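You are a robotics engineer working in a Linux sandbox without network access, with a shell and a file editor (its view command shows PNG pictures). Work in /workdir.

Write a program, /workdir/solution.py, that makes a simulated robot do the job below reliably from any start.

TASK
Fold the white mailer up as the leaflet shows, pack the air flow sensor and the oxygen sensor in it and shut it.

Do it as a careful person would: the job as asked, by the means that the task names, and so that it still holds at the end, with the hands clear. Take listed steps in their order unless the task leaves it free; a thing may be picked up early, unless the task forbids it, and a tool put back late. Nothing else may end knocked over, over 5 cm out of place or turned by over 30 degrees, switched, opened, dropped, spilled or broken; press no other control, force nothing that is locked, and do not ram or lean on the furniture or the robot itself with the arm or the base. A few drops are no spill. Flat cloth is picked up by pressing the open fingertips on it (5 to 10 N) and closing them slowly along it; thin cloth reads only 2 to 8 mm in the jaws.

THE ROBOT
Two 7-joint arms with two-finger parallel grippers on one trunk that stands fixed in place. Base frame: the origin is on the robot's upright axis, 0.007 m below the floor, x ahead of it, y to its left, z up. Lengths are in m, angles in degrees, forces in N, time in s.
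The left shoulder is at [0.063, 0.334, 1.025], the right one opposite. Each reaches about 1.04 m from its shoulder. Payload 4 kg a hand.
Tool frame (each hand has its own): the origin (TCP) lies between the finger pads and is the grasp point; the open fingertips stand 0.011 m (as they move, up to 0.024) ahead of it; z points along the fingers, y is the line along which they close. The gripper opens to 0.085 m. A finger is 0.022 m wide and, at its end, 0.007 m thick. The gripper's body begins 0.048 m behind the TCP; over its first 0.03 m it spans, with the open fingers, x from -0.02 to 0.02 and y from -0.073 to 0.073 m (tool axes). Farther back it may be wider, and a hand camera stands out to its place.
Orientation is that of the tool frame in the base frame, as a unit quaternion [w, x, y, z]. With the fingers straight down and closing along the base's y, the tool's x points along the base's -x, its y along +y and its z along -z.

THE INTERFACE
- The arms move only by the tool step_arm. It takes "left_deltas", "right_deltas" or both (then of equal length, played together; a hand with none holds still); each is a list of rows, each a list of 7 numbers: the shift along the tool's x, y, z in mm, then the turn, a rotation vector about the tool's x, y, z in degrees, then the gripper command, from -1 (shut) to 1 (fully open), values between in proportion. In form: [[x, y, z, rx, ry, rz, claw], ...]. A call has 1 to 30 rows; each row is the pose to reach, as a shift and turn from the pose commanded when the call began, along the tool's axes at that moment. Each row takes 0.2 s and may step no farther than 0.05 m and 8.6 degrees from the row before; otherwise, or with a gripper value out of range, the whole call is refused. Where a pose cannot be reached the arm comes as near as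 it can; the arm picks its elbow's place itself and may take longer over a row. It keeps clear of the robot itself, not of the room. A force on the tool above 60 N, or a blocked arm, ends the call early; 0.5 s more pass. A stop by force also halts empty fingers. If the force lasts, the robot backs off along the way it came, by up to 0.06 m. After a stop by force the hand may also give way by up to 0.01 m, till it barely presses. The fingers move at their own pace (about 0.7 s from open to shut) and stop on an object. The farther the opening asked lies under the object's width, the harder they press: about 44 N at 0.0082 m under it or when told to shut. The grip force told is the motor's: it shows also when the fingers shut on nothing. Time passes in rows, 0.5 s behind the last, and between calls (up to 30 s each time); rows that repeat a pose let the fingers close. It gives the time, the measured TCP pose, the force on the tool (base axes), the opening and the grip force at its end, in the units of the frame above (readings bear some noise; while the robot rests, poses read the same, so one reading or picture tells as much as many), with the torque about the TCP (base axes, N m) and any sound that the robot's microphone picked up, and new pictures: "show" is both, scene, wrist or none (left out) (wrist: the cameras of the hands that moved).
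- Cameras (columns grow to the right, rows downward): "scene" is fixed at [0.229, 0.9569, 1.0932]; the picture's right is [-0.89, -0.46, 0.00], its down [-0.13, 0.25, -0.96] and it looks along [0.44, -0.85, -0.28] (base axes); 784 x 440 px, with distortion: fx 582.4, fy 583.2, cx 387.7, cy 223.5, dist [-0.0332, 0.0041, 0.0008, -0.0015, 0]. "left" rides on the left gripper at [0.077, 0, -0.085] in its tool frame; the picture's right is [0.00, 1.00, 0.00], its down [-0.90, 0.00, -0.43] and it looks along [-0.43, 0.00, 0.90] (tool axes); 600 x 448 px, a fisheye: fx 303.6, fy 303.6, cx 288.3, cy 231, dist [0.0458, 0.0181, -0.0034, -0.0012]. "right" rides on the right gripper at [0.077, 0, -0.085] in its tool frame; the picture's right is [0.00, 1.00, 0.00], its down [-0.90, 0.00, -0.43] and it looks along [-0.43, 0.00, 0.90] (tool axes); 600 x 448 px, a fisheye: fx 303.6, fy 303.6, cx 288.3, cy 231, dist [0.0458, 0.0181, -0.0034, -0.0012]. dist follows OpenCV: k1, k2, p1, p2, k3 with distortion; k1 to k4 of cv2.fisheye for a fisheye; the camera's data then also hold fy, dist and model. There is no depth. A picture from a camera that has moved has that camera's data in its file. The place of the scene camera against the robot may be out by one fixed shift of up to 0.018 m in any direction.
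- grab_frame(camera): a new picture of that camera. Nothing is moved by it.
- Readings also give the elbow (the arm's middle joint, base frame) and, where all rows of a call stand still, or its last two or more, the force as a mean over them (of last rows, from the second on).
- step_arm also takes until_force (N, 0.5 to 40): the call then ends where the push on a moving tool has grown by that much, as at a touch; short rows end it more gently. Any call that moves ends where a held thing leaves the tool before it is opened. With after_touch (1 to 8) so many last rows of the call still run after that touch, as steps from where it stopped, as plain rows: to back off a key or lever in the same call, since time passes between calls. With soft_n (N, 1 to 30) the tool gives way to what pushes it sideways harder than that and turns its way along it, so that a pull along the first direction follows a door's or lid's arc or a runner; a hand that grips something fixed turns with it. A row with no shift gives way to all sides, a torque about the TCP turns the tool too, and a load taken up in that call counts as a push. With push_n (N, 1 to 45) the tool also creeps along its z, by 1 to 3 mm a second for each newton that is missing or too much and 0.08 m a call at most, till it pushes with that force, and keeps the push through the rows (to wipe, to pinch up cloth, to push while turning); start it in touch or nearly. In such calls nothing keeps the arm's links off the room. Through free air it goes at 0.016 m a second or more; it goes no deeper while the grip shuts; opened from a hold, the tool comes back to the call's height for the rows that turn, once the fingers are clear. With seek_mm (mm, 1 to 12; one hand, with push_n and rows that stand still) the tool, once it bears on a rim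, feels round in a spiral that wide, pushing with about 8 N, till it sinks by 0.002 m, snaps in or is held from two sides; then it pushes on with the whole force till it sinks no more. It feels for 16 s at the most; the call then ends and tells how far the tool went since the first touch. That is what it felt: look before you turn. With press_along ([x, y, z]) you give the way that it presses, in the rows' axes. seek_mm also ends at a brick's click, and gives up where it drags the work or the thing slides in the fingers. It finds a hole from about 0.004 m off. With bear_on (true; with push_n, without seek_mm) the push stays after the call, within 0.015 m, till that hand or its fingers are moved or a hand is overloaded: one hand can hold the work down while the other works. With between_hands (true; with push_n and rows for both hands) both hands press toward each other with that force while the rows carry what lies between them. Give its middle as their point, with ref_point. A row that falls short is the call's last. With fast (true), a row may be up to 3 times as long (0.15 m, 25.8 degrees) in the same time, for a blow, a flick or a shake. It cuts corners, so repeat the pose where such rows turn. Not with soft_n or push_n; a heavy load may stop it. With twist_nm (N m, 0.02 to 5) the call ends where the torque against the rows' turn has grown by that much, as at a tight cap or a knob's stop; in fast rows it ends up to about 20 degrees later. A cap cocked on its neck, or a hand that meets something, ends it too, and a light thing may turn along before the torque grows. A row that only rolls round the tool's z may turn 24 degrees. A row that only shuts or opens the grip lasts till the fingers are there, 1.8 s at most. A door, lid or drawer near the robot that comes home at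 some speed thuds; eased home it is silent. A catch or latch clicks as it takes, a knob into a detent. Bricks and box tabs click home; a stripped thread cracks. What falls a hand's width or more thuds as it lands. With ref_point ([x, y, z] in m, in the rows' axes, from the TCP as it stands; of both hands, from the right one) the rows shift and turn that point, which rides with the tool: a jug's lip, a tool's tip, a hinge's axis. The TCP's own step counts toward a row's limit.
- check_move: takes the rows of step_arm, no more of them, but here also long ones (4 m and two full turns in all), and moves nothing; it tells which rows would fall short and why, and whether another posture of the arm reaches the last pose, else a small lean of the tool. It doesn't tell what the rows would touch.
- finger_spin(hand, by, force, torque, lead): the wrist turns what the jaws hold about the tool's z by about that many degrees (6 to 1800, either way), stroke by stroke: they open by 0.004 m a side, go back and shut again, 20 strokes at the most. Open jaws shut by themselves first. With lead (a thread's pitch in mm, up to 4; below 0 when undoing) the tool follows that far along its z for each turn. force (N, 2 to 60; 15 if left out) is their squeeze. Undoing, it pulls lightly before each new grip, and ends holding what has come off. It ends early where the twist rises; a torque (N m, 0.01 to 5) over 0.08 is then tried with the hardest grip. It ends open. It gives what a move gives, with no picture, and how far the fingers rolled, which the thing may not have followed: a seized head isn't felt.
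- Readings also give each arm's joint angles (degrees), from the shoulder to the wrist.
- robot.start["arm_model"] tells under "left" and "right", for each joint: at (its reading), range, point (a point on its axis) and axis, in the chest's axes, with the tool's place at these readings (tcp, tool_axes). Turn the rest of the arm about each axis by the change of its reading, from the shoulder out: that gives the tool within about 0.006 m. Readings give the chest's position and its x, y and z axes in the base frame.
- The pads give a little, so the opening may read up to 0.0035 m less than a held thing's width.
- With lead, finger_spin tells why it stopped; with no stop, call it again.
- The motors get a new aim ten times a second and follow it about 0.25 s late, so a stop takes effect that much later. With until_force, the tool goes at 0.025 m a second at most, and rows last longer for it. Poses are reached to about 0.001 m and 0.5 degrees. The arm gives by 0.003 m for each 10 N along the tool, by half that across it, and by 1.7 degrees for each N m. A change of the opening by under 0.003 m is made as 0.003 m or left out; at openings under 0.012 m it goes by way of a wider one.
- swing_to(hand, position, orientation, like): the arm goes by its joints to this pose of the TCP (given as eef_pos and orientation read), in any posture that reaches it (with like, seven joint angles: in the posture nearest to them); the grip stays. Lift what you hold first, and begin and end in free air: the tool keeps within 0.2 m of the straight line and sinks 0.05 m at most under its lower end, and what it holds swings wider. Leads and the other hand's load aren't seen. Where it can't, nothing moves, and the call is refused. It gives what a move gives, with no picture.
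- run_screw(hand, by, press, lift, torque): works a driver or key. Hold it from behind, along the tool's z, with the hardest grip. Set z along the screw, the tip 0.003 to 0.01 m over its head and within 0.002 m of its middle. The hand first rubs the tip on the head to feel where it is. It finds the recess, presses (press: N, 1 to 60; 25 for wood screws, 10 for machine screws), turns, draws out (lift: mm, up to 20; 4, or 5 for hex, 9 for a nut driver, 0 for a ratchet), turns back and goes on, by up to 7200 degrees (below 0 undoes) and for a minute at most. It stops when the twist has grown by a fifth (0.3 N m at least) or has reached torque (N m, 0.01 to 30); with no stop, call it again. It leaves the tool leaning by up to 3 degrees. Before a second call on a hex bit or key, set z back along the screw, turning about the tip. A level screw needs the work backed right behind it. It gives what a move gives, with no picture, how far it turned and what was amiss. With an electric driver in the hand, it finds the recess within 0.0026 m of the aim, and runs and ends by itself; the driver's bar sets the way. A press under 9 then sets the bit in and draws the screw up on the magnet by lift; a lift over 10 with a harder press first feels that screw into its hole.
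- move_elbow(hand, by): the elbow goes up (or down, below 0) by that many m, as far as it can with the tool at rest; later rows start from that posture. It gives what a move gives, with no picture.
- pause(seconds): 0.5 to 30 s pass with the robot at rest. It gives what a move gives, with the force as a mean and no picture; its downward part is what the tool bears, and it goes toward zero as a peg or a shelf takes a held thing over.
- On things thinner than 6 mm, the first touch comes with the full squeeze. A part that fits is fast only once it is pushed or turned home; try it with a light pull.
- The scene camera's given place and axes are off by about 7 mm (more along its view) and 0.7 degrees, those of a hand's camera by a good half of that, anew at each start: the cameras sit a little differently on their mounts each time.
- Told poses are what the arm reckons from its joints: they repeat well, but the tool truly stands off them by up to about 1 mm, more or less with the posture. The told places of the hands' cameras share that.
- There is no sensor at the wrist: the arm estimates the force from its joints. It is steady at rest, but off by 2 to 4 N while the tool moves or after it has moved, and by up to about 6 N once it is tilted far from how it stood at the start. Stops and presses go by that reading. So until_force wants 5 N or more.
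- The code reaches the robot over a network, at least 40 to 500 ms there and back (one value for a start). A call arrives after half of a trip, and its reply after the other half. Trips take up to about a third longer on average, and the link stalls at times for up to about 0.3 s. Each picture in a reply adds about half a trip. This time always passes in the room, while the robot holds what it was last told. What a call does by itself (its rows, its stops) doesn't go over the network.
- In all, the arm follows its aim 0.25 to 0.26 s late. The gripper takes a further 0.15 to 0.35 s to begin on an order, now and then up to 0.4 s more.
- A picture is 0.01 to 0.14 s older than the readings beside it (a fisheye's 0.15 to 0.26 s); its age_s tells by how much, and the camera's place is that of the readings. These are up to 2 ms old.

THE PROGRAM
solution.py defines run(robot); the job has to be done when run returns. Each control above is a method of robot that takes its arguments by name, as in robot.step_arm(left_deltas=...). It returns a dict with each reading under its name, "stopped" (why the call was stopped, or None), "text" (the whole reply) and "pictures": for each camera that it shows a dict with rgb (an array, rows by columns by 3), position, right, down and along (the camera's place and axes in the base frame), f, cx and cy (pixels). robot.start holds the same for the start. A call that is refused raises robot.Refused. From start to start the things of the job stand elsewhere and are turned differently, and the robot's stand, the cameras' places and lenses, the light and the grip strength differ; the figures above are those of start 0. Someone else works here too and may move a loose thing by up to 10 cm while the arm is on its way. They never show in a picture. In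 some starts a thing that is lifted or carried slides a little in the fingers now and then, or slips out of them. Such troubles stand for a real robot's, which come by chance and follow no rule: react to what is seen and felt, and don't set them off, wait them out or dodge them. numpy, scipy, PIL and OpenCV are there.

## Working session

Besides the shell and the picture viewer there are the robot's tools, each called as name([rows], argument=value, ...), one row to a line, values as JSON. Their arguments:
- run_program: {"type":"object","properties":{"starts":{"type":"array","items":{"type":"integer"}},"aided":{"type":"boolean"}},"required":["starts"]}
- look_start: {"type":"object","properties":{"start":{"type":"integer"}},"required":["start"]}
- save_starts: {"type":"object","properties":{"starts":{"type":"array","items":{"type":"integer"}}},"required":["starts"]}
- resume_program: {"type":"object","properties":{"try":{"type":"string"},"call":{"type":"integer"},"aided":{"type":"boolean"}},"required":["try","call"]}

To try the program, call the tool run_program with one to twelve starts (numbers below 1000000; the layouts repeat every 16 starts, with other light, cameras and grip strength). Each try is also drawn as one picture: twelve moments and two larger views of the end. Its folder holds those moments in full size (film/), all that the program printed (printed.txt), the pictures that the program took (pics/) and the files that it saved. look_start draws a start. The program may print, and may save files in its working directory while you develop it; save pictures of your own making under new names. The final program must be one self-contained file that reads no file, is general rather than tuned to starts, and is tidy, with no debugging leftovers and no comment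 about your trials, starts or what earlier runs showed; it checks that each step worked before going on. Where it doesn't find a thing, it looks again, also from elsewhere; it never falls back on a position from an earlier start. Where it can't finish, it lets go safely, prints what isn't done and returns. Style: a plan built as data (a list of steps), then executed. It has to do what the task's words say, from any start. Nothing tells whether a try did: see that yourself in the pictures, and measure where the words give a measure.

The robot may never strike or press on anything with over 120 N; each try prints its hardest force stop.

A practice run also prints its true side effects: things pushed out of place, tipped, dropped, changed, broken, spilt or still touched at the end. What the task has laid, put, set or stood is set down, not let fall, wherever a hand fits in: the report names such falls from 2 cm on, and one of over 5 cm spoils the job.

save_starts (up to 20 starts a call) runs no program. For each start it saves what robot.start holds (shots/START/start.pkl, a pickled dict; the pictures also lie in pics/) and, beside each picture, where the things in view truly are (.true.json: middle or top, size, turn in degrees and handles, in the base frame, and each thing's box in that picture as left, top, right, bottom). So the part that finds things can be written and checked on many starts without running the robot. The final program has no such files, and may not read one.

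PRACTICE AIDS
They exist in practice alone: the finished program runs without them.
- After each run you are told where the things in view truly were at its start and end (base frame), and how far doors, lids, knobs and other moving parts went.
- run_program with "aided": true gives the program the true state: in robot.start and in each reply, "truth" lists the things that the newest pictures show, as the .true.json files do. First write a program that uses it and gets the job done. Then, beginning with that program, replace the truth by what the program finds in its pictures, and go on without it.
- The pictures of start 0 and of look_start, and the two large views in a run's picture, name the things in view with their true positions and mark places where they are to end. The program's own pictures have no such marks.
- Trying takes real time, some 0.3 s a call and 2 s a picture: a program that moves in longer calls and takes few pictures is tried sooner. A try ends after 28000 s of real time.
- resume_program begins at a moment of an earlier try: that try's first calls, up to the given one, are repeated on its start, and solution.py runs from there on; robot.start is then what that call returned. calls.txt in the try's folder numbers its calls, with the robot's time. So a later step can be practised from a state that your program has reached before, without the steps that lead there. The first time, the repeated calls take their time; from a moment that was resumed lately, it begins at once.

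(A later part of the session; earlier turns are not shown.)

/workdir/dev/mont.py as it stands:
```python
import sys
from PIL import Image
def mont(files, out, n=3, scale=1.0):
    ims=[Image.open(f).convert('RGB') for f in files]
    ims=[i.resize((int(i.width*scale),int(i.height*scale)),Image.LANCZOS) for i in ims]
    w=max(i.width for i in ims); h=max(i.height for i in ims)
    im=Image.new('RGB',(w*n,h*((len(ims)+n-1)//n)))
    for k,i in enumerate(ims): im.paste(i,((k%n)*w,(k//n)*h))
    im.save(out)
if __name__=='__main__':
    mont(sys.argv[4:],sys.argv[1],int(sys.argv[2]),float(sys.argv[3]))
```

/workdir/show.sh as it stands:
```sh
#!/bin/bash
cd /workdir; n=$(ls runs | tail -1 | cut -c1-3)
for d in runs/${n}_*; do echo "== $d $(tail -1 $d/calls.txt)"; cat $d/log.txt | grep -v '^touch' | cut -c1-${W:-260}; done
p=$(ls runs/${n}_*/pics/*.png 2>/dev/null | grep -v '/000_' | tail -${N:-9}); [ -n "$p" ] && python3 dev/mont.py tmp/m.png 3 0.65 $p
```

```bash
cd /workdir && cat dev/p8_job.py
```

```text
# ---------------------------------------------------------------- the job

EASY_POSTURE = (0, 20, 0, 80, 0, 70, 40)
OTHER = {"left": "right", "right": "left"}


def demand(holds, complaint):
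    if not holds:
        raise Trouble(complaint)


class Job:
    def __init__(self, robot):
        self.arms = Arms(robot)
        self.eyes = Eyes(self.arms)
        self.trail = {}    # for each hand at work, the way it came
        self.beside_mailer = False

    # ---- moving round the mailer

    def angle(self, name):
        return self.eyes.mailer.angles[name]

    def place(self, hand, station, origin=None):
        """A station as (pose in the room, opening), aimed beyond by as much as the arm will give."""
        origin = self.eyes.mailer.pose if origin is None else origin
        pose = origin @ (station.pose if hand == "right" else mirrored(station.pose))
        load = origin[:3, :3] @ (station.load * (SIDE[hand], 1, 1))
        return shift(*-self.arms.give(hand, load)) @ pose, station.opening

    def aloft(self, hand, aside=270, height=1040, lean=35, ahead=580):
        """High over the hand's own half of the bench, with its camera toward the middle."""
        return self.place(hand, finger((aside, ahead, height), turn(Y, lean), (0, 0, 0), 180), turn(Z, -90))

    def standby(self, hand):
        return self.place(hand, LOOKOUT) if self.beside_mailer else self.aloft(hand)

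    def reach(self, hand, path, then=()):
        """Goes through free air along poses in the room."""
        self.trail[hand] = self.trail.pop(hand, []) + path
        self.arms.travel({hand: path}, then)

    def stroke(self, hand, path, speed=80, spin=30, **options):
        """Goes slowly along poses in the room. Returns why it was stopped, or None."""
        self.trail[hand] = self.trail.pop(hand, []) + path
        return self.arms.move(hand, *path, speed=speed, spin=spin, **options)

    def enter(self, hand, stations, then=()):
        self.reach(hand, [self.place(hand, s) for s in stations], [self.place(hand, s) for s in then])

    def work(self, hand, stations):
        """Runs a hand along stations in touch with the card, which may slide out from between its fingers."""
        path = [self.place(hand, s) for s in stations]
        for _ in range(3):
            stopped = self.stroke(hand, path)
            if not stopped:
                return
            demand("left the" in stopped, stopped)
            path = path[self.nearest(hand, path):]
        raise Trouble(stopped)

    def nearest(self, hand, path):
        return int(np.argmin([np.dot(apart(self.arms.aim[hand], pose), (1, 2)) for pose, _ in path]))

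    def leave(self, hand, stations=()):
        self.reach(hand, [self.place(hand, s) for s in stations] + [self.standby(hand)])
        del self.trail[hand]

    def back_out(self):
        """Takes the hands back the way they came, which also sets down and lets go of what they hold."""
        for hand in reversed(list(self.trail)):
            trail = self.trail.pop(hand)
            self.arms.move(hand, *trail[self.nearest(hand, trail)::-1], speed=100, spin=35)
            self.arms.travel({hand: [self.standby(hand)]})

    def hold(self, hand, station, way_in, force=38):
        """Sets the fingers down on the card and keeps pressing."""
        self.enter(hand, [station.moved(*by) for by in way_in] + [station.moved(z=7)])
        self.stroke(hand, [self.place(hand, station.moved(z=-12))], until_force=6)
        error = self.arms.pose(hand)[2, 3] - self.place(hand, station)[0][2, 3]
        log('hold', error)
        demand(-8 < error < 3, "the holding hand did not land on the card")
        self.arms.bear(hand, force)

    def let_up(self, hand):
        trail = self.trail.pop(hand)
        self.reach(hand, trail[-2::-1])
        self.leave(hand)

    def pinch(self, hand, station, thickness):
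        self.work(hand, [station.opened(self.arms.jaws[hand]), station.opened(0)])
        demand(thickness - 2 < self.arms.opening(hand) < thickness + 2.5, "the fingers did not get hold of the card")

    def pinch_front(self, hand):
        grip = front_pinch(self.angle("front"))
        way_in = [grip.opened(26).moved(*by) for by in ((60, -50, 100), (0, -14, 45))]
        self.enter(hand, way_in, [grip])
        self.pinch(hand, grip, 2 * CARD)
        return grip

    def unpinch_front(self, hand, grip):
        self.work(hand, [grip, grip.opened(26)])
        self.leave(hand, [grip.opened(26).moved(*by) for by in ((0, -10, 45), (60, -50, 100))])

    def bend(self, hand, behind, start, end, clear, way_in, way_out):
        """Carries a panel from start to end, waits there while the crease sets, and eases it back."""
        path = [behind(angle) for angle in spaced(start, end, 9)]
        if way_in:
            self.enter(hand, [path[0].moved(*by) for by in way_in], path)
        self.work(hand, path)
        self.arms.rest(7)
        peek('bent')
        self.work(hand, [behind(angle).moved() for angle in spaced(end, clear, 14)])
        self.leave(hand, [behind(clear).moved(*by) for by in way_out])

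    # ---- getting ready

    def survey(self):
        """Looks over the whole bench, and from more places as long as something is missing."""
        views = []
        for hand in HANDS:
            posture = np.multiply(EASY_POSTURE, (1, 1, 1, 1, 1, 1, SIDE[hand]))
            self.arms.swing(hand, self.aloft(hand, 450, 1090, 0)[0], posture)
        for spots in (((450, 1090, 0), ()), ((330, 1100, 5, 640), (360, 1080, 25, 480), ())):
            for spot in spots:
                self.arms.travel({hand: [self.aloft(hand, *spot)] * 2 for hand in HANDS})
                views += self.eyes.snap()
            try:
                self.eyes.discover(views)
            except Trouble:
                continue
            self.eyes.sensors = find_sensors(GRIPS, views, self.eyes.mailer, self.eyes.bench)
            if len(self.eyes.sensors) == len(GRIPS):
                self.eyes.bench.chart(views, self.eyes.mailer, self.eyes.sensors.values())
                return
        raise Trouble("the mailer and the two sensors are not all seen")

    def at_edge(self):
        """The pose in which the blank's front wall overhangs the bench."""
        return self.eyes.bench.edge @ shift(75, 0, CARD) @ turn(Z, -90)

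    def stretch(self, hand, point):
        """Toward which heading, and how far, the hand has to lean to reach a point."""
        home = (self.arms.shoulder(hand) - point)[:2]
        return heading(home), np.degrees(np.arcsin(np.clip((np.linalg.norm(home) - 700) / 334, 0, 0.7)))

    def hand_for(self, name):
        return "left" if self.eyes.sensors[name][1, 3] > 0 else "right"

    def spot_sensor(self, name, hand):
        """Looks for a sensor from where the hand is, and from above if it is not seen from there."""
        for spot in (None, (450, 1090, 0), (), (330, 1100, 5, 640)):
            if spot is not None:
                self.trail.pop(hand, None)
                self.arms.travel({hand: [self.aloft(hand, *spot)]})
            found = find_sensors(self.eyes.sensors, self.eyes.snap([hand]), self.eyes.mailer, self.eyes.bench)
            if name in found:
                self.eyes.sensors[name] = found[name]
                return found[name]
        raise Trouble(f"the {name} is not seen")

    def pick(self, name, hand, choose_grip):
        """Takes hold of a sensor once a look from just above bears out its place. Returns the grip."""
        for _ in range(5):
            sensor = self.eyes.sensors[name]
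            grip = choose_grip(sensor)
            self.trail.pop(hand, None)
            self.reach(hand, [(shift(z=30) @ grip.around(sensor) @ shift(-35, 0, -70), 85)], [grip.around(sensor)])
            distance, angle = apart(sensor, self.spot_sensor(name, hand))
            if distance < 15 and angle < 15 and hand in self.trail:
                break
        else:
            raise Trouble(f"the {name} is not seen twice in one place")
        pose = grip.around(self.eyes.sensors[name])
        wide = shift(z=17 * abs(sin(grip.roll))) @ pose
        self.reach(hand, [(wide @ shift(z=-32), grip.width + 32)] * 2)
        stopped = self.stroke(hand, [(wide, grip.width + 32)], until_force=8)
        demand(not stopped or apart(wide, self.arms.pose(hand))[0] < 5, f"the fingers landed on the {name}")
        self.stroke(hand, [(wide, grip.width + 32), (wide, grip.width + 8), (pose, grip.width + 8), (pose, 0)])
        log('grip', self.arms.opening(hand))
        demand(abs(self.arms.opening(hand) - grip.width) < 6, f"the fingers missed the {name}")
        return grip

    def carry(self, name, hand, grip, goal):
        """Carries a sensor just above the bench to stand over the goal, turning it the way that suits the wrist."""
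        start = self.eyes.sensors[name]
        ways = []
        for extra in (0, 360, -360):
            swing = wrap(heading(goal[:, 0]) - heading(start[:, 0])) + extra
            ways.append([grip._replace(roll=grip.roll * (1 - s)).around(
                shift(*(goal - start)[:3, 3] * s + 14 * Z) @ start @ turn(Z, swing * s))
                for s in np.linspace(0, 1, int(abs(swing) / 15) + 3)])
        way = max(ways, key=lambda w: min(self.arms.chain[hand].margin(w, self.arms.joints(hand)), 8) - len(w) / 20)
        stopped = self.stroke(hand, [(pose, 0) for pose in way], speed=130, spin=42)
        demand(not stopped, stopped)

    def park(self, name):
        """Moves a sensor out of the way of the folding, if it lies in it."""
        hand, sensors = self.hand_for(name), self.eyes.sensors
        others = [pose[:3, 3] for other, pose in sensors.items() if other != name]
        spot = parking_place(sensors[name][:3, 3], self.eyes.mailer.pose, self.at_edge(), self.eyes.bench, others,
                             flat(self.arms.shoulder(hand)))
        if np.linalg.norm(spot - sensors[name][:3, 3]) < 20:
            return

        def handy_grip(sensor):
            toward, lean = self.stretch(hand, apply(sensor, (GRIPS[name].spot, 0, 0)))
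            toward -= heading(sensor[:, 0])
            side = 0 if cos(SIDE[hand] * 100 - heading(sensor[:, 0])) > 0 else 180
            return GRIPS[name]._replace(camera_side=side, pitch=lean * cos(toward), roll=lean * sin(toward))

        grip = self.pick(name, hand, handy_grip)
        yaws = [yaw for yaw in range(-180, 180, 10)
                if max(cos(yaw + g.camera_side - self.stretch(hand, spot)[0]) for g in (grip, GRIPS[name])) < cos(35)]
        goal = shift(*spot) @ turn(Z, max(yaws, key=lambda yaw: cos(yaw - heading(sensors[name][:, 0]))))
        self.carry(name, hand, grip, goal)
        self.set_down(hand, grip._replace(roll=0).around(goal), grip.width + 25)
        self.leave(hand)
        sensors[name] = goal

    def set_down(self, hand, pose, opening):
        self.trail[hand] = []
        down = shift(z=0.5) @ pose
        self.arms.move(hand, (down, 0), (down, 0), speed=40)
        self.arms.move(hand, (down, 0), (down, opening), (down, opening))
        self.reach(hand, [(pose @ shift(z=-30), opening), (shift(z=65) @ pose @ shift(z=-30), opening)])

    def slide_to_edge(self):
        """Pushes the blank, stroke by stroke, till its front wall overhangs the bench."""
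        shoulders = [flat(self.arms.shoulder(hand)) for hand in HANDS]
        for _ in range(16):
            self.eyes.look()
            sensors = [pose[:3, 3] for pose in self.eyes.sensors.values()]
            stroke = plan_stroke(self.eyes.mailer.pose, self.at_edge(), self.eyes.bench, sensors, shoulders)
            if stroke is None:
                return
            track, outcome = stroke
            hand = "left" if track[1:].imag.mean() > 0 else "right"
            path = []
            for point in raised(track, self.eyes.bench.height - 0.5):
                toward, lean = self.stretch(hand, point)
                path.append(tips_at(point, leaning(toward - SIDE[hand] * 90, (toward, lean + 2))))
            self.reach(hand, [(shift(z=up) @ path[0], 0) for up in (70, 12)], path)
            self.stroke(hand, [(shift(z=-10) @ path[0], 0)], until_force=5)
            sunk = self.arms.pose(hand)[2, 3] - path[0][2, 3]
            log('sunk', sunk, track)
            if sunk < 6:
                self.stroke(hand, [(shift(z=sunk) @ pose, 0) for pose in path + path[-1:]])
                self.eyes.mailer = Mailer(outcome)
            self.trail[hand] = []
            self.reach(hand, [(shift(z=70) @ self.arms.aim[hand], 0)])
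            self.leave(hand)
        raise Trouble("the blank does not come to lie at the bench's edge")

    def sight_in(self):
        """Views the blank from several sides, so that the cameras measure well during the folding."""
        views = self.eyes.snap()
        self.beside_mailer = True
        for station in (finger((150, 60, 150), turn(Y, 12), (0, 0, 0), -110, 85),
                        finger((150, -10, 190), turn(Y, 12), (0, 0, 0), 100, 85), LOOKOUT):
            self.arms.travel({hand: [self.place(hand, station)] for hand in HANDS})
            views += self.eyes.snap()
        demand(self.eyes.calibrate(views, 5), "the views of the blank do not agree")

    # ---- folding

    def fold_front(self):
        begun = self.angle("front")
        if begun < 72:
            self.hold("left", on_floor(28, 15, 8), [(0, 0, 110)])
            self.eyes.expect({"front": 79})
            self.bend("right", behind_front, max(begun - 12, 0), 136, 55,
                      [(110, -10, 90), (0, -12, 50), (0, -12, 0)], [(40, -15, 20), (150, -15, 80)])
            self.let_up("left")
            self.eyes.look()
        demand(self.angle("front") > 65, "the front wall does not stay up")

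    def raise_back(self):
        """Tilts the blank by its front wall to get a finger under the lid, and lifts that."""
        if self.angle("back") > 30:
            return
        grip = self.pinch_front("left")
        edge = self.eyes.bench.edge
        square = shift(np.clip(520, edge[0, 3] + 62, edge[0, 3] + 100), 0, edge[2, 3] + CARD) @ turn(Z, -90)
        stopped = self.stroke("left", [self.place("left", grip, square)], speed=50, spin=15)
        self.eyes.mailer = Mailer(square, self.eyes.mailer.angles)
        demand(not stopped, stopped)
        self.eyes.look(["right"])
        grip = Station(mirrored(inv(self.eyes.mailer.pose) @ self.arms.aim["left"]), 0)
        self.work("left", [grip.carried(shift(z=8) @ turn(Y, 15, (121, 0, 0)))])
        self.enter("right", [behind_lid(10).moved(*by) for by in ((50, 0, 60), (50, 0, 0))], map(behind_lid, (10, 85)))
        self.work("right", [behind_lid(10)])
        self.eyes.expect({"back": 10})
        self.unpinch_front("left", grip)
        self.eyes.look(["left"])
        demand(self.angle("back") > 4, "the finger did not get under the lid")
        self.hold("left", on_floor(0, -12), [(0, 0, 110)])
        self.eyes.expect({"back": 48})
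        self.bend("right", behind_lid, 10, 85, 32, [], [(110, 0, 0)])
        self.let_up("left")
        self.eyes.look()
        demand(self.angle("back") > 30, "the lid does not stay up")

    def fold_back(self):
        begun = self.angle("back")
        if begun < 72:
            self.hold("left", on_side(), [(30, 0, 70)])
            self.eyes.expect({"back": 78})
            self.bend("right", behind_lid, begun - 10, 141, 60, [(110, 0, 0)], [(110, 0, 0)])
            self.let_up("left")
            self.eyes.look()
        demand(self.angle("back") > 65, "the back wall does not stay up")

    def fold_ears(self, hand):
        """Bends a side's two ears in till they rest about square."""
        self.hold(OTHER[hand], on_side(), [(30, 0, 70)])
        for wall in ("back", "front"):
            name, end = f"{hand} {wall} ear", 148
            for _ in range(3):
                begun = self.angle(name)
                if begun > 80:
                    break
                self.eyes.expect({name: 85})
                self.bend(hand, partial(behind_ear, wall, self.angle(wall)), begun - 20, end, 50,
                          [(60, 0, 50), (30, 0, 0)], [(50, 0, 30)])
                self.eyes.look([hand])
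                end += np.clip((86 - self.angle(name)) / 0.55, 0, 10)
            demand(self.angle(name) > 76, f"the {name} does not stay in")
        self.let_up(OTHER[hand])
        self.eyes.look()

    def square_walls(self):
        """Draws the front and back wall upright by the left ears and pinches the right ears to keep them so."""
        grip = side_pinch()
        aim = np.array([88.0, 88.0])
        for _ in range(4):
            front, back = 0.9 * (aim - (self.angle("front"), self.angle("back")))
            path = [on_ears(78 - (front + back) * s, 53 - 3 * s, (front - back) / 2 * s) for s in np.linspace(0, 1, 6)]
            self.enter("right", [grip.opened(40).moved(*by) for by in ((90, -20, 110), (0, 0, 70))], [grip])
            self.enter("left", [on_ears(78, 100).moved(60), on_ears(78, 85)])
            self.work("left", path + path[-1:])
            peek('drawn')
            self.pinch("right", grip, 2 * CARD)
            self.leave("left", [path[-1].moved(z=35), path[-1].moved(60, 0, 50)])
            self.eyes.expect({"front": 88, "back": 88, "right front ear": 90, "right back ear": 90})
            self.eyes.look()
            error = np.array([self.angle("front"), self.angle("back")]) - 88
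            if np.abs(error).max() < 3:
                return Station(inv(self.eyes.mailer.pose) @ self.arms.aim["right"], 0)
            aim -= np.clip(error, -2, 2)
            self.eyes.expect({"front": 78, "back": 78})
            self.back_out()
            self.eyes.look()
        raise Trouble("the front and back wall do not come upright")

    def roll_side(self, hand):
        """Lifts the box to get under a side, rolls that over the ears and presses its tab into the slot."""
        holder = OTHER[hand]
        if "front" in self.eyes.locked:
            grip = side_pinch()
            self.enter(holder, [grip.opened(34).moved(*by) for by in ((90, -20, 110), (0, 0, 70))], [grip])
            self.pinch(holder, grip, 6 * CARD)
        else:
            grip = self.square_walls()
        self.work(holder, [grip.carried(shift(z=14) @ turn(Y, 10, (100, 0, 0)))])
        path = [behind_side(total) for total in (*range(20, 251, 10), 255, 255, 260, 260, 265, 265, 270)]
        self.enter(hand, [path[0].moved(*by) for by in ((50, 0, 70), (45, 0, 0))], path)
        self.work(hand, path[:1])
        self.work(holder, [grip])
        self.work(hand, path)
        self.pinch(hand, path[-1], 6 * CARD)
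        self.work(hand, [path[-1].opened(26), path[-1].opened(26).moved(z=65), on_rim(72).opened(26), on_rim(72)])
        self.trail[hand] = []
        self.work(hand, [on_rim(72), on_rim(62), on_rim(58), on_rim(54), on_rim(50), on_rim(50)])
        clicked = "click" in self.arms.reading["text"]
        peek('rim')
        self.leave(hand, [on_rim(100), on_rim(130).moved(90, -20)])
        self.work(holder, [grip.opened(34)])
        self.leave(holder, [grip.opened(34).moved(*by) for by in ((0, 0, 70), (90, -20, 110))])
        square = ["front", "back"] + [f"{hand} {part}" for part in ("front ear", "back ear", "outer", "rim", "inner")]
        self.eyes.mailer = self.eyes.mailer.bent(dict.fromkeys(square, 90.0))
        self.eyes.locked |= set(square)
        self.eyes.look()
        demand(clicked, f"the {hand} tab did not click into its slot")

    def fold_flap(self):
        begun = self.angle("flap")
        if begun < 45:
            grip = self.pinch_front("left")
            path = [flap_pinch(self.eyes.mailer.angles | {"flap": angle}) for angle in spaced(begun, 105, 7)]
            eased = [flap_pinch(self.eyes.mailer.angles | {"flap": angle}) for angle in spaced(105, 58, 7)]
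            self.enter("right", [path[0].opened(30).moved(110), path[0].opened(30).moved(50)], path)
            self.eyes.expect({"flap": 58})
            self.pinch("right", path[0], 2 * CARD)
            self.work("right", path)
            self.arms.rest(4)
            self.work("right", eased + [eased[-1].opened(30)])
            self.leave("right", [eased[-1].opened(30).moved(120)])
            self.unpinch_front("left", grip)
            self.eyes.look()
        demand(self.angle("flap") > 35, "the tuck flap does not stay bent")

    def fold_wing(self, hand):
        name, end = f"{hand} wing", 164
        for _ in range(2):
            begun = self.angle(name)
            if begun > 90:
                return
            grip = self.pinch_front(OTHER[hand])
            self.eyes.expect({name: 94})
            self.bend(hand, partial(behind_wing, self.eyes.mailer.angles), begun - 20, end, 75, [(70, 0, 0)], [(80, 0, 0)])
            self.unpinch_front(OTHER[hand], grip)
            self.eyes.look()
            end += 10
        demand(self.angle(name) > 88, f"the {name} does not stay in")

    def shut_lid(self):
        """Brings the lid down with its flap held bent, so that this goes in behind the front wall."""
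        lid, flap = self.angle("lid") - 6, self.angle("flap") - 12
        self.hold("left", on_corner(), [(130, 0, 60), (25, 0, 25)], 25)
        path = [over_lid(lid, flap)] + [over_lid(max(lid, a), max(flap, b)) for a, b in (
            (3, 70), (10, 90), (25, 108), (40, 118), (54, 120), (61, 120), (67, 113))]
        self.enter("right", [path[0].moved(*by) for by in ((170, 15, 15), (70, 15, 15))], path)
        self.eyes.expect({"lid": 90, "flap": 90})
        self.work("right", path[:-2])
        peek('54')
        self.work("right", path[-2:] + [on_lid(angle) for angle in (72, 78, 84, 88, 91, 94)])
        self.arms.rest(3)
        self.leave("right", [on_lid(90).moved(20, 0, 50)])
        self.let_up("left")
        self.eyes.look()
        demand(self.angle("lid") > 87, "the lid is not shut")

    # ---- packing

    def pack(self, name):
        hand = self.hand_for(name)
        grip = self.pick(name, hand, lambda sensor: GRIPS[name])
        box = self.eyes.mailer.pose
        self.carry(name, hand, grip, box @ shift(SIDE[hand] * 190, 0, -2 * CARD) @ grip.berth)

        def over_berth(x, y, z):
            return grip.around(box @ shift(x, y, z) @ grip.berth), 0

        stopped = self.stroke(hand, [over_berth(SIDE[hand] * 190, -5, 72), over_berth(0, -5, 72), over_berth(0, 0, 66)])
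        demand(not stopped, stopped)
        peek('over')
        self.stroke(hand, [over_berth(0, 0, 4)], until_force=6)
        demand(apart(over_berth(0, 0, 4)[0], self.arms.pose(hand))[0] < 12, f"the {name} does not go into the box")
        self.set_down(hand, over_berth(0, 0, 0)[0], grip.width + 8)
        peek('laid')
        self.reach(hand, [(box @ shift(SIDE[hand] * 130, -20, 30) @ inv(box) @ self.arms.aim[hand], grip.width + 8)])
        self.leave(hand)
        del self.eyes.sensors[name]
        self.eyes.look()


PLAN = [
    ("find the mailer and the sensors", Job.survey),
    ("move the oxygen sensor out of the way", Job.park, "oxygen sensor"),
    ("move the air flow sensor out of the way", Job.park, "air flow sensor"),
    ("slide the blank to the bench's edge", Job.slide_to_edge),
    ("sight the cameras in", Job.sight_in),
    ("fold the front wall", Job.fold_front),
    ("raise the lid off the bench", Job.raise_back),
    ("fold the back wall", Job.fold_back),
    ("fold the right ears in", Job.fold_ears, "right"),
    ("fold the left ears in", Job.fold_ears, "left"),
    ("roll the left side over its ears", Job.roll_side, "left"),
    ("roll the right side over its ears", Job.roll_side, "right"),
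    ("pack the oxygen sensor", Job.pack, "oxygen sensor"),
    ("pack the air flow sensor", Job.pack, "air flow sensor"),
    ("bend the tuck flap", Job.fold_flap),
    ("fold the right wing in", Job.fold_wing, "right"),
    ("fold the left wing in", Job.fold_wing, "left"),
    ("shut the lid", Job.shut_lid),
]
```

```bash
cd /workdir && cat dev/hooks.py dev/dbg.py dev/geo.py dev/vis.py; ./show.sh
```

```text
# ---- development hooks
import traceback, base64, zlib
_S = {'n': 0, 'truth': {}, 'job': None, 'calls': 0}
class Spy:
    def __init__(s, r): s.r = r; s.start = r.start; s.Refused = r.Refused
    def __getattr__(s, k):
        f = getattr(s.r, k)
        def g(*a, **o):
            x = f(*a, **o); _S['calls'] += 1
            if k == 'grab_frame': _S['truth'].update(tr(x))
            else:
                _S['truth'] = {}
                e = extra(x)
                if e and 'touch' not in e: log('   ', k, x['time_s'], e[:200])
            return x
        return g
def _truth(): return {'truth': list(_S['truth'].values())}
SH = {v: SHORT[k] for k, v in LONG.items()}
def compare(tag, m):
    r = _truth(); o = f"  {tag} #{_S['n']} box {m.pose[:3, 3]} {heading(m.pose[:, 0]):.1f}"; T = true_named(r)
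    if 'white mailer' in tr(r):
        B = true_box(r); o += f" err {(m.pose - B)[:3, 3]} {wrap(heading(m.pose[:, 0]) - heading(B[:, 0])):.1f}"
    log(o, ' '.join(f"{SH[k]}={v:.0f}" + (f"({v - T[k]:+.0f})" if k in T and abs(v - T[k]) > 1 else '' if k in T or not T else '?') for k, v in m.angles.items() if k != 'floor' and (abs(v) > 2.5 or abs(T.get(k, 0)) > 2.5)))
def _wrap(cls, name, after):
    f = getattr(cls, name)
    def g(s, *a, **o):
        x = f(s, *a, **o); after(s, x); return x
    setattr(cls, name, g)
def _snap(s, views):
    _S['n'] += 1
    d = dict(views=[(v.hand, {k: (cv2.imencode('.png', x)[1] if k == 'rgb' else x) for k, x in v.lens.items()}, s.mounts[v.hand], v.balls) for v in views], truth=_truth(),
             mailer=s.mailer and (s.mailer.pose, s.mailer.angles), edge=s.bench and s.bench.edge, unsure=list(s.unsure), locked=set(s.locked), sensors=dict(s.sensors), step=_S.get('step'))
    pickle.dump(d, open(f"v{_S['n']:03d}.pkl", 'wb'))
_wrap(Eyes, 'snap', _snap)
_wrap(Eyes, 'look', lambda s, x: compare(f'look {int(s.last[1].sum())}/{int(s.last[0].sum())}' + (f' span{s.last[2]}' if s.last[2] else ''), s.mailer))
_wrap(Eyes, 'calibrate', lambda s, x: compare(f'calib {x} ' + ' '.join(f'{m[:3, 3]}{rotvec(m)}' for m in s.mounts.values()), s.mailer))
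_fs = find_sensors
def find_sensors(names, views, *a, **o):
    x = _fs(names, views, *a, **o); T = _S['truth']
    log(f"  sensors #{_S['n']}", ' '.join(f'{n[:3]}{b}:{s:.2f}' for s, n, b, p in find_sensors.offers), ' '.join(f"{n[:3]} {p[:2, 3]} {heading(p[:, 0]):.0f}" + (f" err {(p[:3, 3] - np.multiply(T[n]['centre'], 1000)) @ p[:3, :3]} {wrap(heading(p[:, 0]) - T[n]['yaw']):.0f}" if n in T else '') for n, p in x.items()))
    return x
def peek(tag):
    j = _S['job']; a = j.arms
    if PEEK: j.eyes.snap()
    r = _truth() if PEEK else a.reading
    log(f"  peek {tag} #{_S['n']} t={a.reading['time_s']} L{a.force('left')} R{a.force('right')} {state(r)}")
def _save(j):
    e = j.eyes
    return dict(mounts=e.mounts, bench=e.bench and (e.bench.edge, None if e.bench.clearance is None else np.uint8(np.minimum(e.bench.clearance, 255))), mailer=e.mailer and (e.mailer.pose, e.mailer.angles),
                sensors=e.sensors, unsure=e.unsure, locked=e.locked, job={k: v for k, v in vars(j).items() if k not in ('arms', 'eyes')}, aim=j.arms.aim, jaws=j.arms.jaws, time=j.arms.reading['time_s'])
def _load(j, d):
    e = j.eyes; e.mounts, e.sensors, e.unsure, e.locked = d['mounts'], d['sensors'], d['unsure'], d['locked']
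    e.bench = Bench(d['bench'][0]); e.bench.clearance = d['bench'][1].astype(float); e.mailer = Mailer(*d['mailer']); vars(j).update(d['job']); j.arms.aim, j.arms.jaws = d['aim'], d['jaws']
def run(robot):
    j = _S['job'] = Job(Spy(robot))
    if STATE: _load(j, pickle.loads(zlib.decompress(base64.b64decode(STATE))))
    for k, (what, action, *args) in list(enumerate(PLAN))[FIRST:LAST + 1]:
        pickle.dump(_save(j), open(f'state{k}.pkl', 'wb')); _S['step'] = k
        log(f"STEP {k} {what} t={j.arms.reading['time_s']}", *(j.arms.joints(h).astype(int) for h in HANDS))
        try:
            if 'attempt' in globals():
                if not attempt(j, what, action, args): log('FAILED'); break
            else: action(j, *args)
        except Exception:
            log('FAILED', traceback.format_exc()[-900:]); log(*(j.arms.joints(h).astype(int) for h in HANDS), [j.arms.opening(h) for h in HANDS]); j.eyes.snap(); log(state(_truth())); break
    else:
        pickle.dump(_save(j), open(f'state{k + 1}.pkl', 'wb')); log('ALL DONE', j.arms.reading['time_s'])
import pickle, json, time
np.set_printoptions(precision=1, suppress=True, linewidth=200)
SHORT = {'front wall':'F','back wall':'B','left front ear':'eLF','right front ear':'eRF','left back ear':'eLB','right back ear':'eRB','left outer wall':'Lo','left wall top':'Lt','left inner wall':'Li','right outer wall':'Ro','right wall top':'Rt','right inner wall':'Ri','lid':'lid','left lid wing':'wL','right lid wing':'wR','tuck flap':'tuck'}
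def tr(r): return {t['name']: t for t in (r.get('truth') or [])}
LONG = {'front wall':'front','back wall':'back','tuck flap':'flap','lid':'lid'}
for _s in ('left','right'):
    LONG.update({_s+' front ear':_s+' front ear',_s+' back ear':_s+' back ear',_s+' outer wall':_s+' outer',_s+' wall top':_s+' rim',_s+' inner wall':_s+' inner',_s+' lid wing':_s+' wing'})
def true_named(r):
    t = tr(r)
    return {s: t['white mailer ' + n]['now'] for n, s in LONG.items() if 'white mailer ' + n in t}
def true_box(r):
    t = tr(r); m = t['white mailer']; ang = true_named(r)
    A = [np.zeros(3)]; W = [np.array(m['centre']) * 1000]
    for n, s in LONG.items():
        if s not in ang: continue
        chain = s; ok = True
        while PANELS[chain][0] != 'floor':
            chain = PANELS[chain][0]; ok &= chain in ang
        if not ok: continue
        p = np.array(PANELS[s][1], float)
        if 'ear' in s: p[1] = 81.3 if 'back' in s else -81.3
        if 'wing' in s: p[1] = 157.9
        A.append(apply(panel_pose(s, ang), p)); W.append(np.array(t['white mailer ' + n]['pivot']) * 1000)
    A = np.array(A); W = np.array(W); a = A - A.mean(0); w = W - W.mean(0)
    yaw = np.degrees(np.arctan2((a[:, 0] * w[:, 1] - a[:, 1] * w[:, 0]).sum(), (a[:, :2] * w[:, :2]).sum())) if len(A) > 3 else m['yaw']
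    return shift(*W.mean(0)) @ turn(Z, yaw) @ shift(*-A.mean(0))
def true_angles(r):
    t = tr(r)
    return {s: t['white mailer ' + n]['now'] for n, s in SHORT.items() if 'white mailer ' + n in t}
def state(r):
    t = tr(r); m = t.get('white mailer')
    B = true_box(r) if m else None
    return (f"box {B[:3, 3]} {heading(B[:, 0]):.1f} t{m['tilt']} " if m else '') + ' '.join(f'{k}={v:.0f}' for k, v in true_angles(r).items() if abs(v) > 0.6)
KNOWN = ('time_s', 'left_', 'right_', 'chest', 'left joints allow', 'right joints allow')
def extra(r): return ' | '.join(l for l in r['text'].split('\n') if not l.startswith(KNOWN)).replace("the force on the tool changed by as much as was asked; the commanded pose now lies on the row's line, as far along as the tool got", 'touch')
def say(tag, a):
    r = a.reading
    print(f"{tag}: t={r['time_s']} L{a.force('left')} R{a.force('right')} {state(r)} {extra(r)}")
import builtins
_logf = [None]
def log(*x):
    if _logf[0] is None: _logf[0] = open('log.txt', 'w')
    builtins.print(*x, file=_logf[0], flush=True)
def say(tag, a):
    r = a.reading
    log(f"{tag}: t={r['time_s']} L{a.force('left')} R{a.force('right')} {state(r)} {extra(r)}")
import glob, sys
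for _f in sorted(glob.glob('/workdir/dev/p*.py')): exec(open(_f).read())
exec(open('/workdir/dev/dbg.py').read())
sys.path.insert(0,'/workdir/dev')
import cam
from scipy.spatial import ConvexHull, cKDTree
from functools import lru_cache
def _prism(yz, hx): return np.array([(s*hx,y,z) for y,z in yz for s in (-1,1)])
def _disc(c,r,n=8): return [(c[0]+r*cos(a),c[1]+r*sin(a)) for a in np.arange(n)*360/n]
@lru_cache(None)
def grip_parts(w):
    zf=tip_reach(w)-44.5; yf=w/2+7.5
    th=np.degrees(np.arctan2(37,44)-np.arctan2(yf-13.2,zf+77.5))
    d=(30.6+31.5*cos(th)+4.1*sin(th),-83.5+31.5*sin(th)-4.1*cos(th))
    f={'pad':_prism([(w/2,zf+7),(w/2+8,zf+7),(w/2+8,zf+44.5),(w/2,zf+44.5)],11),
       'follower':_prism(_disc((yf,zf),6)+_disc((yf+18,zf-6.5),6)+[(w/2+12,zf+16),(w/2+3,zf+16)],13.5),
       'spring':_prism(_disc((yf,zf),6)+_disc((13.2,-77.5),6),19.5),
       'coupler':_prism(_disc(d,6)+_disc((yf+18,zf-6.5),6),13.5),
       'driver':_prism(_disc(d,6)+_disc((30.6,-83.5),7),13.5)}
    P={}
    for k,v in f.items(): P[k+'+']=v; P[k+'-']=v*(1,-1,1)
    cyl=lambda r,z0,z1:np.array([(x,y,z) for x,y in _disc((0,0),r,12) for z in (z0,z1)])
    P['base']=np.vstack([cyl(37.5,-142,-105),_prism([(-42,-95),(42,-95),(-42,-76),(42,-76),(20,-65),(-20,-65)],28)])
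    P['wrist']=cyl(44,-142,-350)
    P['vision']=np.array([(x,y,z) for x in (30,70) for y in (-45,45) for z in (-168,-142)],float)
    P['camera']=apply(shift(77,0,-85)@turn(Y,-25.5),[(x,y,z) for x in (-13,13) for y in (-13,13) for z in (-33,0)])
    P['rear']=np.array([(x,y,z) for x in (-35,-55) for y in (-13,13) for z in (-133,-98)],float)
    P['bracket']=np.array([(x,y,z+dz) for x,z in ((30,-125),(75,-103)) for y in (-6,6) for dz in (-4,4)],float)
    return P
def _samp(v,step):
    h=ConvexHull(v); out=[]
    for t in h.simplices:
        a,b,c=v[t]; n=int(max(np.linalg.norm(b-a),np.linalg.norm(c-a),np.linalg.norm(c-b))/step)+1
        i,j=np.mgrid[0:n+1,0:n+1]; m=i+j<=n
        out.append(a+np.outer(i[m]/n,b-a)+np.outer(j[m]/n,c-a))
    p=np.vstack(out); _,k=np.unique(np.round(p/(step*.7)),axis=0,return_index=True)
    return np.vstack([p[k],v])
@lru_cache(None)
def grip_pts(w):
    P=grip_parts(w); S={k:_samp(v,2.5 if k[:3] in('pad','fol') else 4 if k not in ('wrist','vision') else 8) for k,v in P.items()}
    return np.vstack(list(S.values())), np.array([k for k,v in S.items() for _ in v])
def poly_dist(q,poly):
    poly=np.array(poly,float); a=poly; b=np.roll(poly,-1,0); e=b-a
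    t=np.clip(((q[:,None,:2]-a)*e).sum(-1)/(e*e).sum(-1),0,1)
    d=np.linalg.norm(q[:,None,:2]-a-t[...,None]*e,axis=-1).min(1)
    x,y=q[:,0:1],q[:,1:2]
    ins=((((a[:,1]>y)!=(b[:,1]>y))&(x<e[:,0]*(y-a[:,1])/(e[:,1]+1e-12)+a[:,0])).sum(1)%2)==1
    dz=np.abs(q[:,2])-CARD
    return np.where(ins,np.where(dz<-0.6,-d,dz),np.hypot(d,np.maximum(dz,0)))
def clear(T,w,angles,lim=12):
    pts,lab=grip_pts(int(round(w))); p=apply(T,pts); out=[]
    for n in PANELS:
        q=apply(inv(panel_pose(n,angles)),p); m=np.abs(q[:,2])<lim+2
        if not m.any(): continue
        d=poly_dist(q[m],PANELS[n][3]); l=lab[m]; pad=np.char.startswith(l,'pad')
        for mm in (pad,~pad):
            if mm.any():
                k=np.argmin(np.where(mm,d,1e9))
                if d[k]<lim: out.append(f'{n}/{l[k]}:{d[k]:.0f}')
    k=np.argmin(p[:,2])
    if p[k,2]+CARD<lim: out.append(f'table/{lab[k]}:{p[k,2]+CARD:.0f}')
    return ' '.join(out)
def hands_gap(T1,w1,T2,w2):
    p1,l1=grip_pts(int(round(w1))); p2,l2=grip_pts(int(round(w2)))
    d,i=cKDTree(apply(T1,p1)).query(apply(T2,p2[::3]),distance_upper_bound=80); k=np.argmin(d)
    return f'{l1[i[k]]}/{l2[::3][k]}:{d[k]:.0f}' if d[k]<80 else 'far'
def draw(hands,angles,views=((0,90),(-90,0),(0,0),(-60,30)),size=400,scale=1.0,centre=(0,20,70)):
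    ims=[]
    for az,el in views:
        if el==90: az=-90
        f=np.array([cos(az)*cos(el),sin(az)*cos(el),sin(el)]); r=np.array([-sin(az),cos(az),0]); u=np.cross(f,r)
        im=np.full((size,size,3),255,np.uint8)
        pr=lambda P:np.round(np.c_[size/2+(P-centre)@r*scale,size/2-(P-centre)@u*scale]).astype(np.int32)
        for n in PANELS:
            P=apply(panel_pose(n,angles),[(x,y,0) for x,y in PANELS[n][3]])
            o=im.copy(); cv2.fillPoly(o,[pr(P)],(150,200,220)); im=cv2.addWeighted(im,.7,o,.3,0); cv2.polylines(im,[pr(P)],True,(0,0,0),1)
        for (T,w),col in zip(hands,((200,0,0),(0,0,200),(0,150,0),(150,0,150))):
            for v in grip_parts(int(round(w))).values(): cv2.polylines(im,[cv2.convexHull(pr(apply(T,v)))],True,col,1)
        ims.append(im)
    return np.hstack(ims)
exec(open('/workdir/dev/kin.py').read())
exec(open('/workdir/dev/geo.py').read())
class FakeRobot:
    def __init__(s, st): s.start = st
class NoBench:
    def lies_behind(s, eye, p): return np.ones(len(p), bool)
def start_views(n):
    st = pickle.load(open(f'/workdir/shots/{n}/start.pkl', 'rb')); a = Arms(FakeRobot(st))
    balls = np.vstack([a.balls(h) for h in HANDS]); T = {}
    for f in glob.glob(f'/workdir/shots/{n}/pics/*.true.json'):
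        d = json.load(open(f))
        for t in (d if isinstance(d, list) else d.get('things', d)): T[t['name']] = t
    return [View(h, st['pictures'][h], np.eye(4), balls) for h in HANDS], {'truth': list(T.values())}
def overlay(v, m, bench, k=1):
    im = cv2.resize(np.ascontiguousarray(v.lens['rgb'][..., ::-1]), None, fx=k, fy=k, interpolation=cv2.INTER_CUBIC)
    im = np.clip(im * (200 / np.percentile(im, 97)), 0, 255).astype(np.uint8)
    w, p, al, ac = v.marks(m, bench); o = v.offsets(p, al, ac, 2) if len(w) else []
    for q, e in zip((v.pixels(p) + .5) * k - .5, o):
        cv2.circle(im, tuple(int(round(x * 8)) for x in q), 8, (0, 200, 0) if abs(e) < 1.6 else (0, 0, 255), -1, cv2.LINE_AA, 3)
    return im
def grid(ims, n):
    ims = list(ims) + [np.zeros_like(ims[0])] * (-len(ims) % n)
    return np.vstack([np.hstack(ims[i:i + n]) for i in range(0, len(ims), n)])
== runs/029_start1 55 96.1 s grab_frame
STEP 0 find the mailer and the sensors t=0.0 [ 10  24 -31  81  12  77 137] [-30  35 -55  81  29  77 154]
  calib True [ 1.8 -0.1  3.3][-0.2  0.1  0.6] [ 1.8 -2.6 -3.1][0.1 0.1 0.1] #2 box [ 629.5 -140.5  751.1] 21.4 err [ 4.7 -1.2  0.1] -0.0 
  sensors #2 oxy6:0.22 air6:0.76 oxy8:0.29 air8:0.46 oxy10:0.00 air10:0.00 oxy11:0.28 air11:-0.00 air [ 686.1 -414.3] -133 err [-2.5  3.2  1.6] 0
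  calib True [1.6 0.8 3.2][-0.2  0.1  0.7] [ 1.5 -4.4 -3.7][-0.   0.2  0.1] #5 box [ 629.6 -139.6  751.6] 21.4 err [ 4.8 -0.3  0.6] -0.0 
  sensors #5 oxy1:0.48 air1:0.28 oxy4:0.21 air4:0.74 oxy5:0.28 air5:0.48 oxy7:0.00 air7:0.00 oxy [ 475.5 -723.2] -164 err [579.3 658.1   1.1] -42 air [ 685.9 -413.2] -132 err [-3.2  2.3  2.1] 1
STEP 1 move the oxygen sensor out of the way t=29.4 [-44  50 -72  67  13  81  74] [-40  42 -55  67   0  80  84]
  sensors #6  
  sensors #7 oxy1:0.43 air1:0.25 oxy3:0.22 air3:0.76 oxy4:0.00 air4:0.00 oxy [ 479.3 -725.4] -157 err [652.6 586.    1.1] -35 air [ 686.  -413.7] -133 err [-3.   2.7  2.1] 0
  sensors #8  
  sensors #9 oxy1:0.48 air1:0.28 oxy3:0.21 air3:0.76 oxy4:0.00 air4:0.00 oxy [ 474.8 -722.9] -164 err [579.9 657.5   1.1] -42 air [ 686.5 -413.8] -132 err [-3.2  3.2  2.1] 1
  sensors #10  
  sensors #11 oxy1:0.46 air1:0.26 oxy3:0.21 air3:0.77 oxy4:0.00 air4:0.00 oxy [ 477.5 -723.5] -162 err [600.2 638.3   1.1] -40 air [ 686.1 -413.6] -133 err [-3.   2.7  2.1] 0
  sensors #12  
  sensors #13 oxy1:0.47 air1:0.26 oxy3:0.23 air3:0.76 oxy4:0.00 air4:0.00 oxy [ 477.9 -723.8] -162 err [599.8 638.7   1.1] -40 air [ 686.2 -414.3] -133 err [-2.6  3.3  2.1] 0
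  sensors #14  
  sensors #15 oxy1:0.45 air1:0.26 oxy3:0.23 air3:0.76 oxy4:0.00 air4:0.00 oxy [ 479.1 -724.4] -161 err [609.9 629.1   1.1] -39 air [ 685.6 -413.2] -133 err [-3.   2.2  2.1] 0
FAILED Traceback (most recent call last):
  File "solution.py", line 1669, in run
    else: action(j, *args)
          ~~~~~~^^^^^^^^^^
  File "solution.py", line 1295, in park
    grip = self.pick(name, hand, handy_grip)
  File "solution.py", line 1256, in pick
    raise Trouble(f"the {name} is not seen twice in one place")
<run_path>.Trouble: the oxygen sensor is not seen twice in one place

[-44  50 -72  67  13  81  74] [-29  36 -40  49  23 100  89] [0.0, 0.0]
box [ 625.4 -139.1  751. ] 21.0 t0 
== runs/029_start11 19 41.7 s grab_frame
STEP 0 find the mailer and the sensors t=0.0 [-25  29 -61  83  26  82 143] [ -22   24   23   80   -9   77 -134]
  calib True [3.  3.4 4.5][-0.3  0.3  0.2] [ 2.9  1.6 -5.2][ 0.  -0.2  0.1] #2 box [567.8  43.  748.9] 67.4 err [2.2 0.9 5.9] -0.2 
  sensors #2 oxy3:0.68 air3:0.56 oxy7:0.20 air7:0.66 oxy10:0.00 air10:0.00 oxy11:0.00 air11:0.00 oxy [593.2 407.9] -104 err [3.4 3.1 6.4] -2 air [ 639.5 -220.2] 105 err [ 0.2 -2.6  8.4] 1
STEP 1 move the oxygen sensor out of the way t=21.8 [-44  51 -75  67  15  82  73] [-40  43 -57  67   1  81  83]
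STEP 2 move the air flow sensor out of the way t=21.8 [-44  51 -75  67  15  82  73] [-40  43 -57  67   1  81  83]
  sensors #3 oxy1:0.16 air1:0.69 oxy3:0.00 air3:0.00 air [ 639.5 -216.4] 105 err [ 3.8 -3.6  8.4] 1
grip 0.0
FAILED Traceback (most recent call last):
  File "solution.py", line 1669, in run
    else: action(j, *args)
          ~~~~~~^^^^^^^^^^
  File "solution.py", line 1295, in park
    grip = self.pick(name, hand, handy_grip)
  File "solution.py", line 1264, in pick
    demand(abs(self.arms.opening(hand) - grip.width) < 6, f"the fingers missed the {name}")
    ~~~~~~^^^^^^^^^^^^^^^^^^^^^^^^^^^^^^^^^^^^^^^^^^^^^^^^^^^^^^^^^^^^^^^^^^^^^^^^^^^^^^^^^
  File "solution.py", line 1092, in demand
    raise Trouble(complaint)
<run_path>.Trouble: the fingers missed the air flow sensor

[-44  51 -75  67  15  82  73] [ -7  59 -35  71  35  60  72] [0.0, 0.0]
box [565.6  42.2 743. ] 67.6 t0 
== runs/029_start13 74 149.9 s grab_frame
STEP 0 find the mailer and the sensors t=0.0 [ 48  22   3  88  -1  69 135] [  40   15   67   91  -14   82 -152]
  calib True [ 0.  -0.3 -3.7][0.1 0.1 0. ] [-0.  -0.6  3.9][-0.   0.1 -0.5] #2 box [ 621.4 -297.4  733.6] -9.4 err [-0.1 -3.   0.6] -0.0 
  sensors #2 oxy1:0.56 air1:0.31 oxy3:0.23 air3:0.58 oxy4:0.77 air4:0.51 air [ 543.5 -471.3] 125 err [-0.5  3.4  2.1] 2 oxy [637.2 157.6] 47 err [-1.6 -1.8  0.1] 0
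STEP 1 move the oxygen sensor out of the way t=26.2 [-44  51 -75  67  16  82  72] [-40  43 -57  67   0  80  84]
  sensors #3 air2:0.52 oxy2:0.76 oxy [636.6 159.7] 47 err [-0.5  0.1  0.1] 0
grip 18.0
STEP 2 move the air flow sensor out of the way t=58.7 [-44  51 -74  67  15  81  73] [-40  43 -57  67   0  80  84]
  sensors #4 air1:0.13 oxy1:0.09 air2:0.66 oxy2:0.17 air4:0.00 oxy4:0.00 air [ 548.8 -470.7] 123 err [-3.  -1.5  2.1] 0
grip 24.0
STEP 3 slide the blank to the bench's edge t=80.6 [-44  51 -74  67  15  81  73] [-40  43 -57  67   0  80  83]
  look 381/381 #5 box [ 621.6 -297.5  733.6] -9.4 err [ 0.  -3.1  0.6] 0.0 
sunk -0.6442358387171225 [465.2-344.9j 475.8-337.3j 473.4-292.4j 478. -247.7j 489.5-204.2j 507.7-163.1j]
  look 488/488 span40 #6 box [ 646.4 -193.6  733.6] -22.5 err [-0.2 -3.2  0.6] -0.0 
sunk -0.44423583871719075 [754.2-316.3j 749.3-304.3j 704.8-297.7j 661.7-284.8j 620.9-265.9j 583.2-241.4j]
  look 467/468 #7 box [550.4 -95.3 733.6] -53.7 err [ 0.1 -3.5  0.6] -0.1 
sunk -0.6442358387171225 [579.1-256.2j 581. -243.4j 540.9-223.2j 504.4-196.9j 472.6-165.2j 446.3-128.7j]
  look 467/467 #8 box [506.1  11.9 733.6] -87.1 err [ 0.5 -3.6  0.6] -0.0 
STEP 4 sight the cameras in t=126.8 [-44  51 -74  67  15  81  73] [-40  43 -55  67   0  80  84]
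  calib True [-1.4  1.7 -6.1][-0.1  0.2 -0.2] [ 0.8 -2.3  4.5][ 0.1  0.2 -0.6] #12 box [506.8  15.2 733. ] -86.9 err [ 1.2 -0.4  0. ] 0.1 
ALL DONE 148.8
== runs/029_start4 19 41.2 s grab_frame
STEP 0 find the mailer and the sensors t=0.0 [-42  53 -93  82  54  97 136] [  -6   26   34   84  -15   73 -137]
  calib True [1.3 3.6 8. ][ 0.   0.3 -0.3] [ 1.4 -1.   2.8][ 0.2 -0.2  0.2] #2 box [644.8 194.2 746.8] -95.5 err [ 2.9 -3.1  2.8] 0.1 
  sensors #2 oxy3:0.76 air3:0.46 oxy5:0.15 air5:0.63 oxy [743.4 475.7] 97 err [-2.4 -1.1  2.3] 1 air [ 859.1 -156.1] 172 err [-4.5  2.5  4.3] 0
STEP 1 move the oxygen sensor out of the way t=21.5 [-44  51 -75  67  16  81  72] [-41  43 -58  67   1  80  83]
  sensors #3 oxy2:0.69 air2:0.57 oxy [746.3 478. ] 98 err [-0.6 -4.3  2.3] 2
grip 0.0
FAILED Traceback (most recent call last):
  File "solution.py", line 1669, in run
    else: action(j, *args)
          ~~~~~~^^^^^^^^^^
  File "solution.py", line 1295, in park
    grip = self.pick(name, hand, handy_grip)
  File "solution.py", line 1264, in pick
    demand(abs(self.arms.opening(hand) - grip.width) < 6, f"the fingers missed the {name}")
    ~~~~~~^^^^^^^^^^^^^^^^^^^^^^^^^^^^^^^^^^^^^^^^^^^^^^^^^^^^^^^^^^^^^^^^^^^^^^^^^^^^^^^^^
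  File "solution.py", line 1092, in demand
    raise Trouble(complaint)
<run_path>.Trouble: the fingers missed the oxygen sensor

[-23  76 -48  32  47  80  80] [-41  44 -58  67   1  80  83] [0.0, 0.0]
box [641.9 197.3 744. ] -95.6 t0 
```

```bash
cd /workdir && ls runs/029_start11 runs/029_start11/pics runs/029_start11/film; cat runs/029_start11/calls.txt; cat dev/mont.py; python3 dev/mont.py tmp/m.png 3 0.8 $(ls runs/029_start11/pics/*.png | grep -v 000_ | tail -6)
```

```text
runs/029_start11:
calls.txt
film
film.png
log.txt
pics
printed.txt
solution.py
state0.pkl
state1.pkl
state2.pkl
v001.pkl
v002.pkl
v003.pkl
v004.pkl

runs/029_start11/film:
00_0s.png
01_0s.png
02_16s.png
03_16s.png
04_22s.png
05_22s.png
06_32s.png
07_32s.png
08_38s.png
09_38s.png
10_42s.png
11_42s.png

runs/029_start11/pics:
000_left.json
000_left.png
000_right.json
000_right.png
000_scene.json
000_scene.png
006_left.json
006_left.png
007_right.json
007_right.png
011_left.json
011_left.png
012_right.json
012_right.png
016_right.json
016_right.png
022_left.json
022_left.png
023_right.json
023_right.png
1 3.9 s swing_to
2 15.8 s swing_to
3 17.4 s step_arm
4 18.5 s pause
5 18.6 s grab_frame
6 18.8 s grab_frame
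7 20.7 s step_arm
8 21.8 s pause
9 21.9 s grab_frame
10 22.1 s grab_frame
11 32.2 s step_arm
12 33.3 s pause
13 33.4 s grab_frame
14 36.1 s step_arm
15 38.0 s step_arm
16 40.4 s step_arm
17 41.5 s pause
18 41.6 s grab_frame
19 41.7 s grab_frame
import sys
from PIL import Image
def mont(files, out, n=3, scale=1.0):
    ims=[Image.open(f).convert('RGB') for f in files]
    ims=[i.resize((int(i.width*scale),int(i.height*scale)),Image.LANCZOS) for i in ims]
    w=max(i.width for i in ims); h=max(i.height for i in ims)
    im=Image.new('RGB',(w*n,h*((len(ims)+n-1)//n)))
    for k,i in enumerate(ims): im.paste(i,((k%n)*w,(k//n)*h))
    im.save(out)
if __name__=='__main__':
    mont(sys.argv[4:],sys.argv[1],int(sys.argv[2]),float(sys.argv[3]))
```

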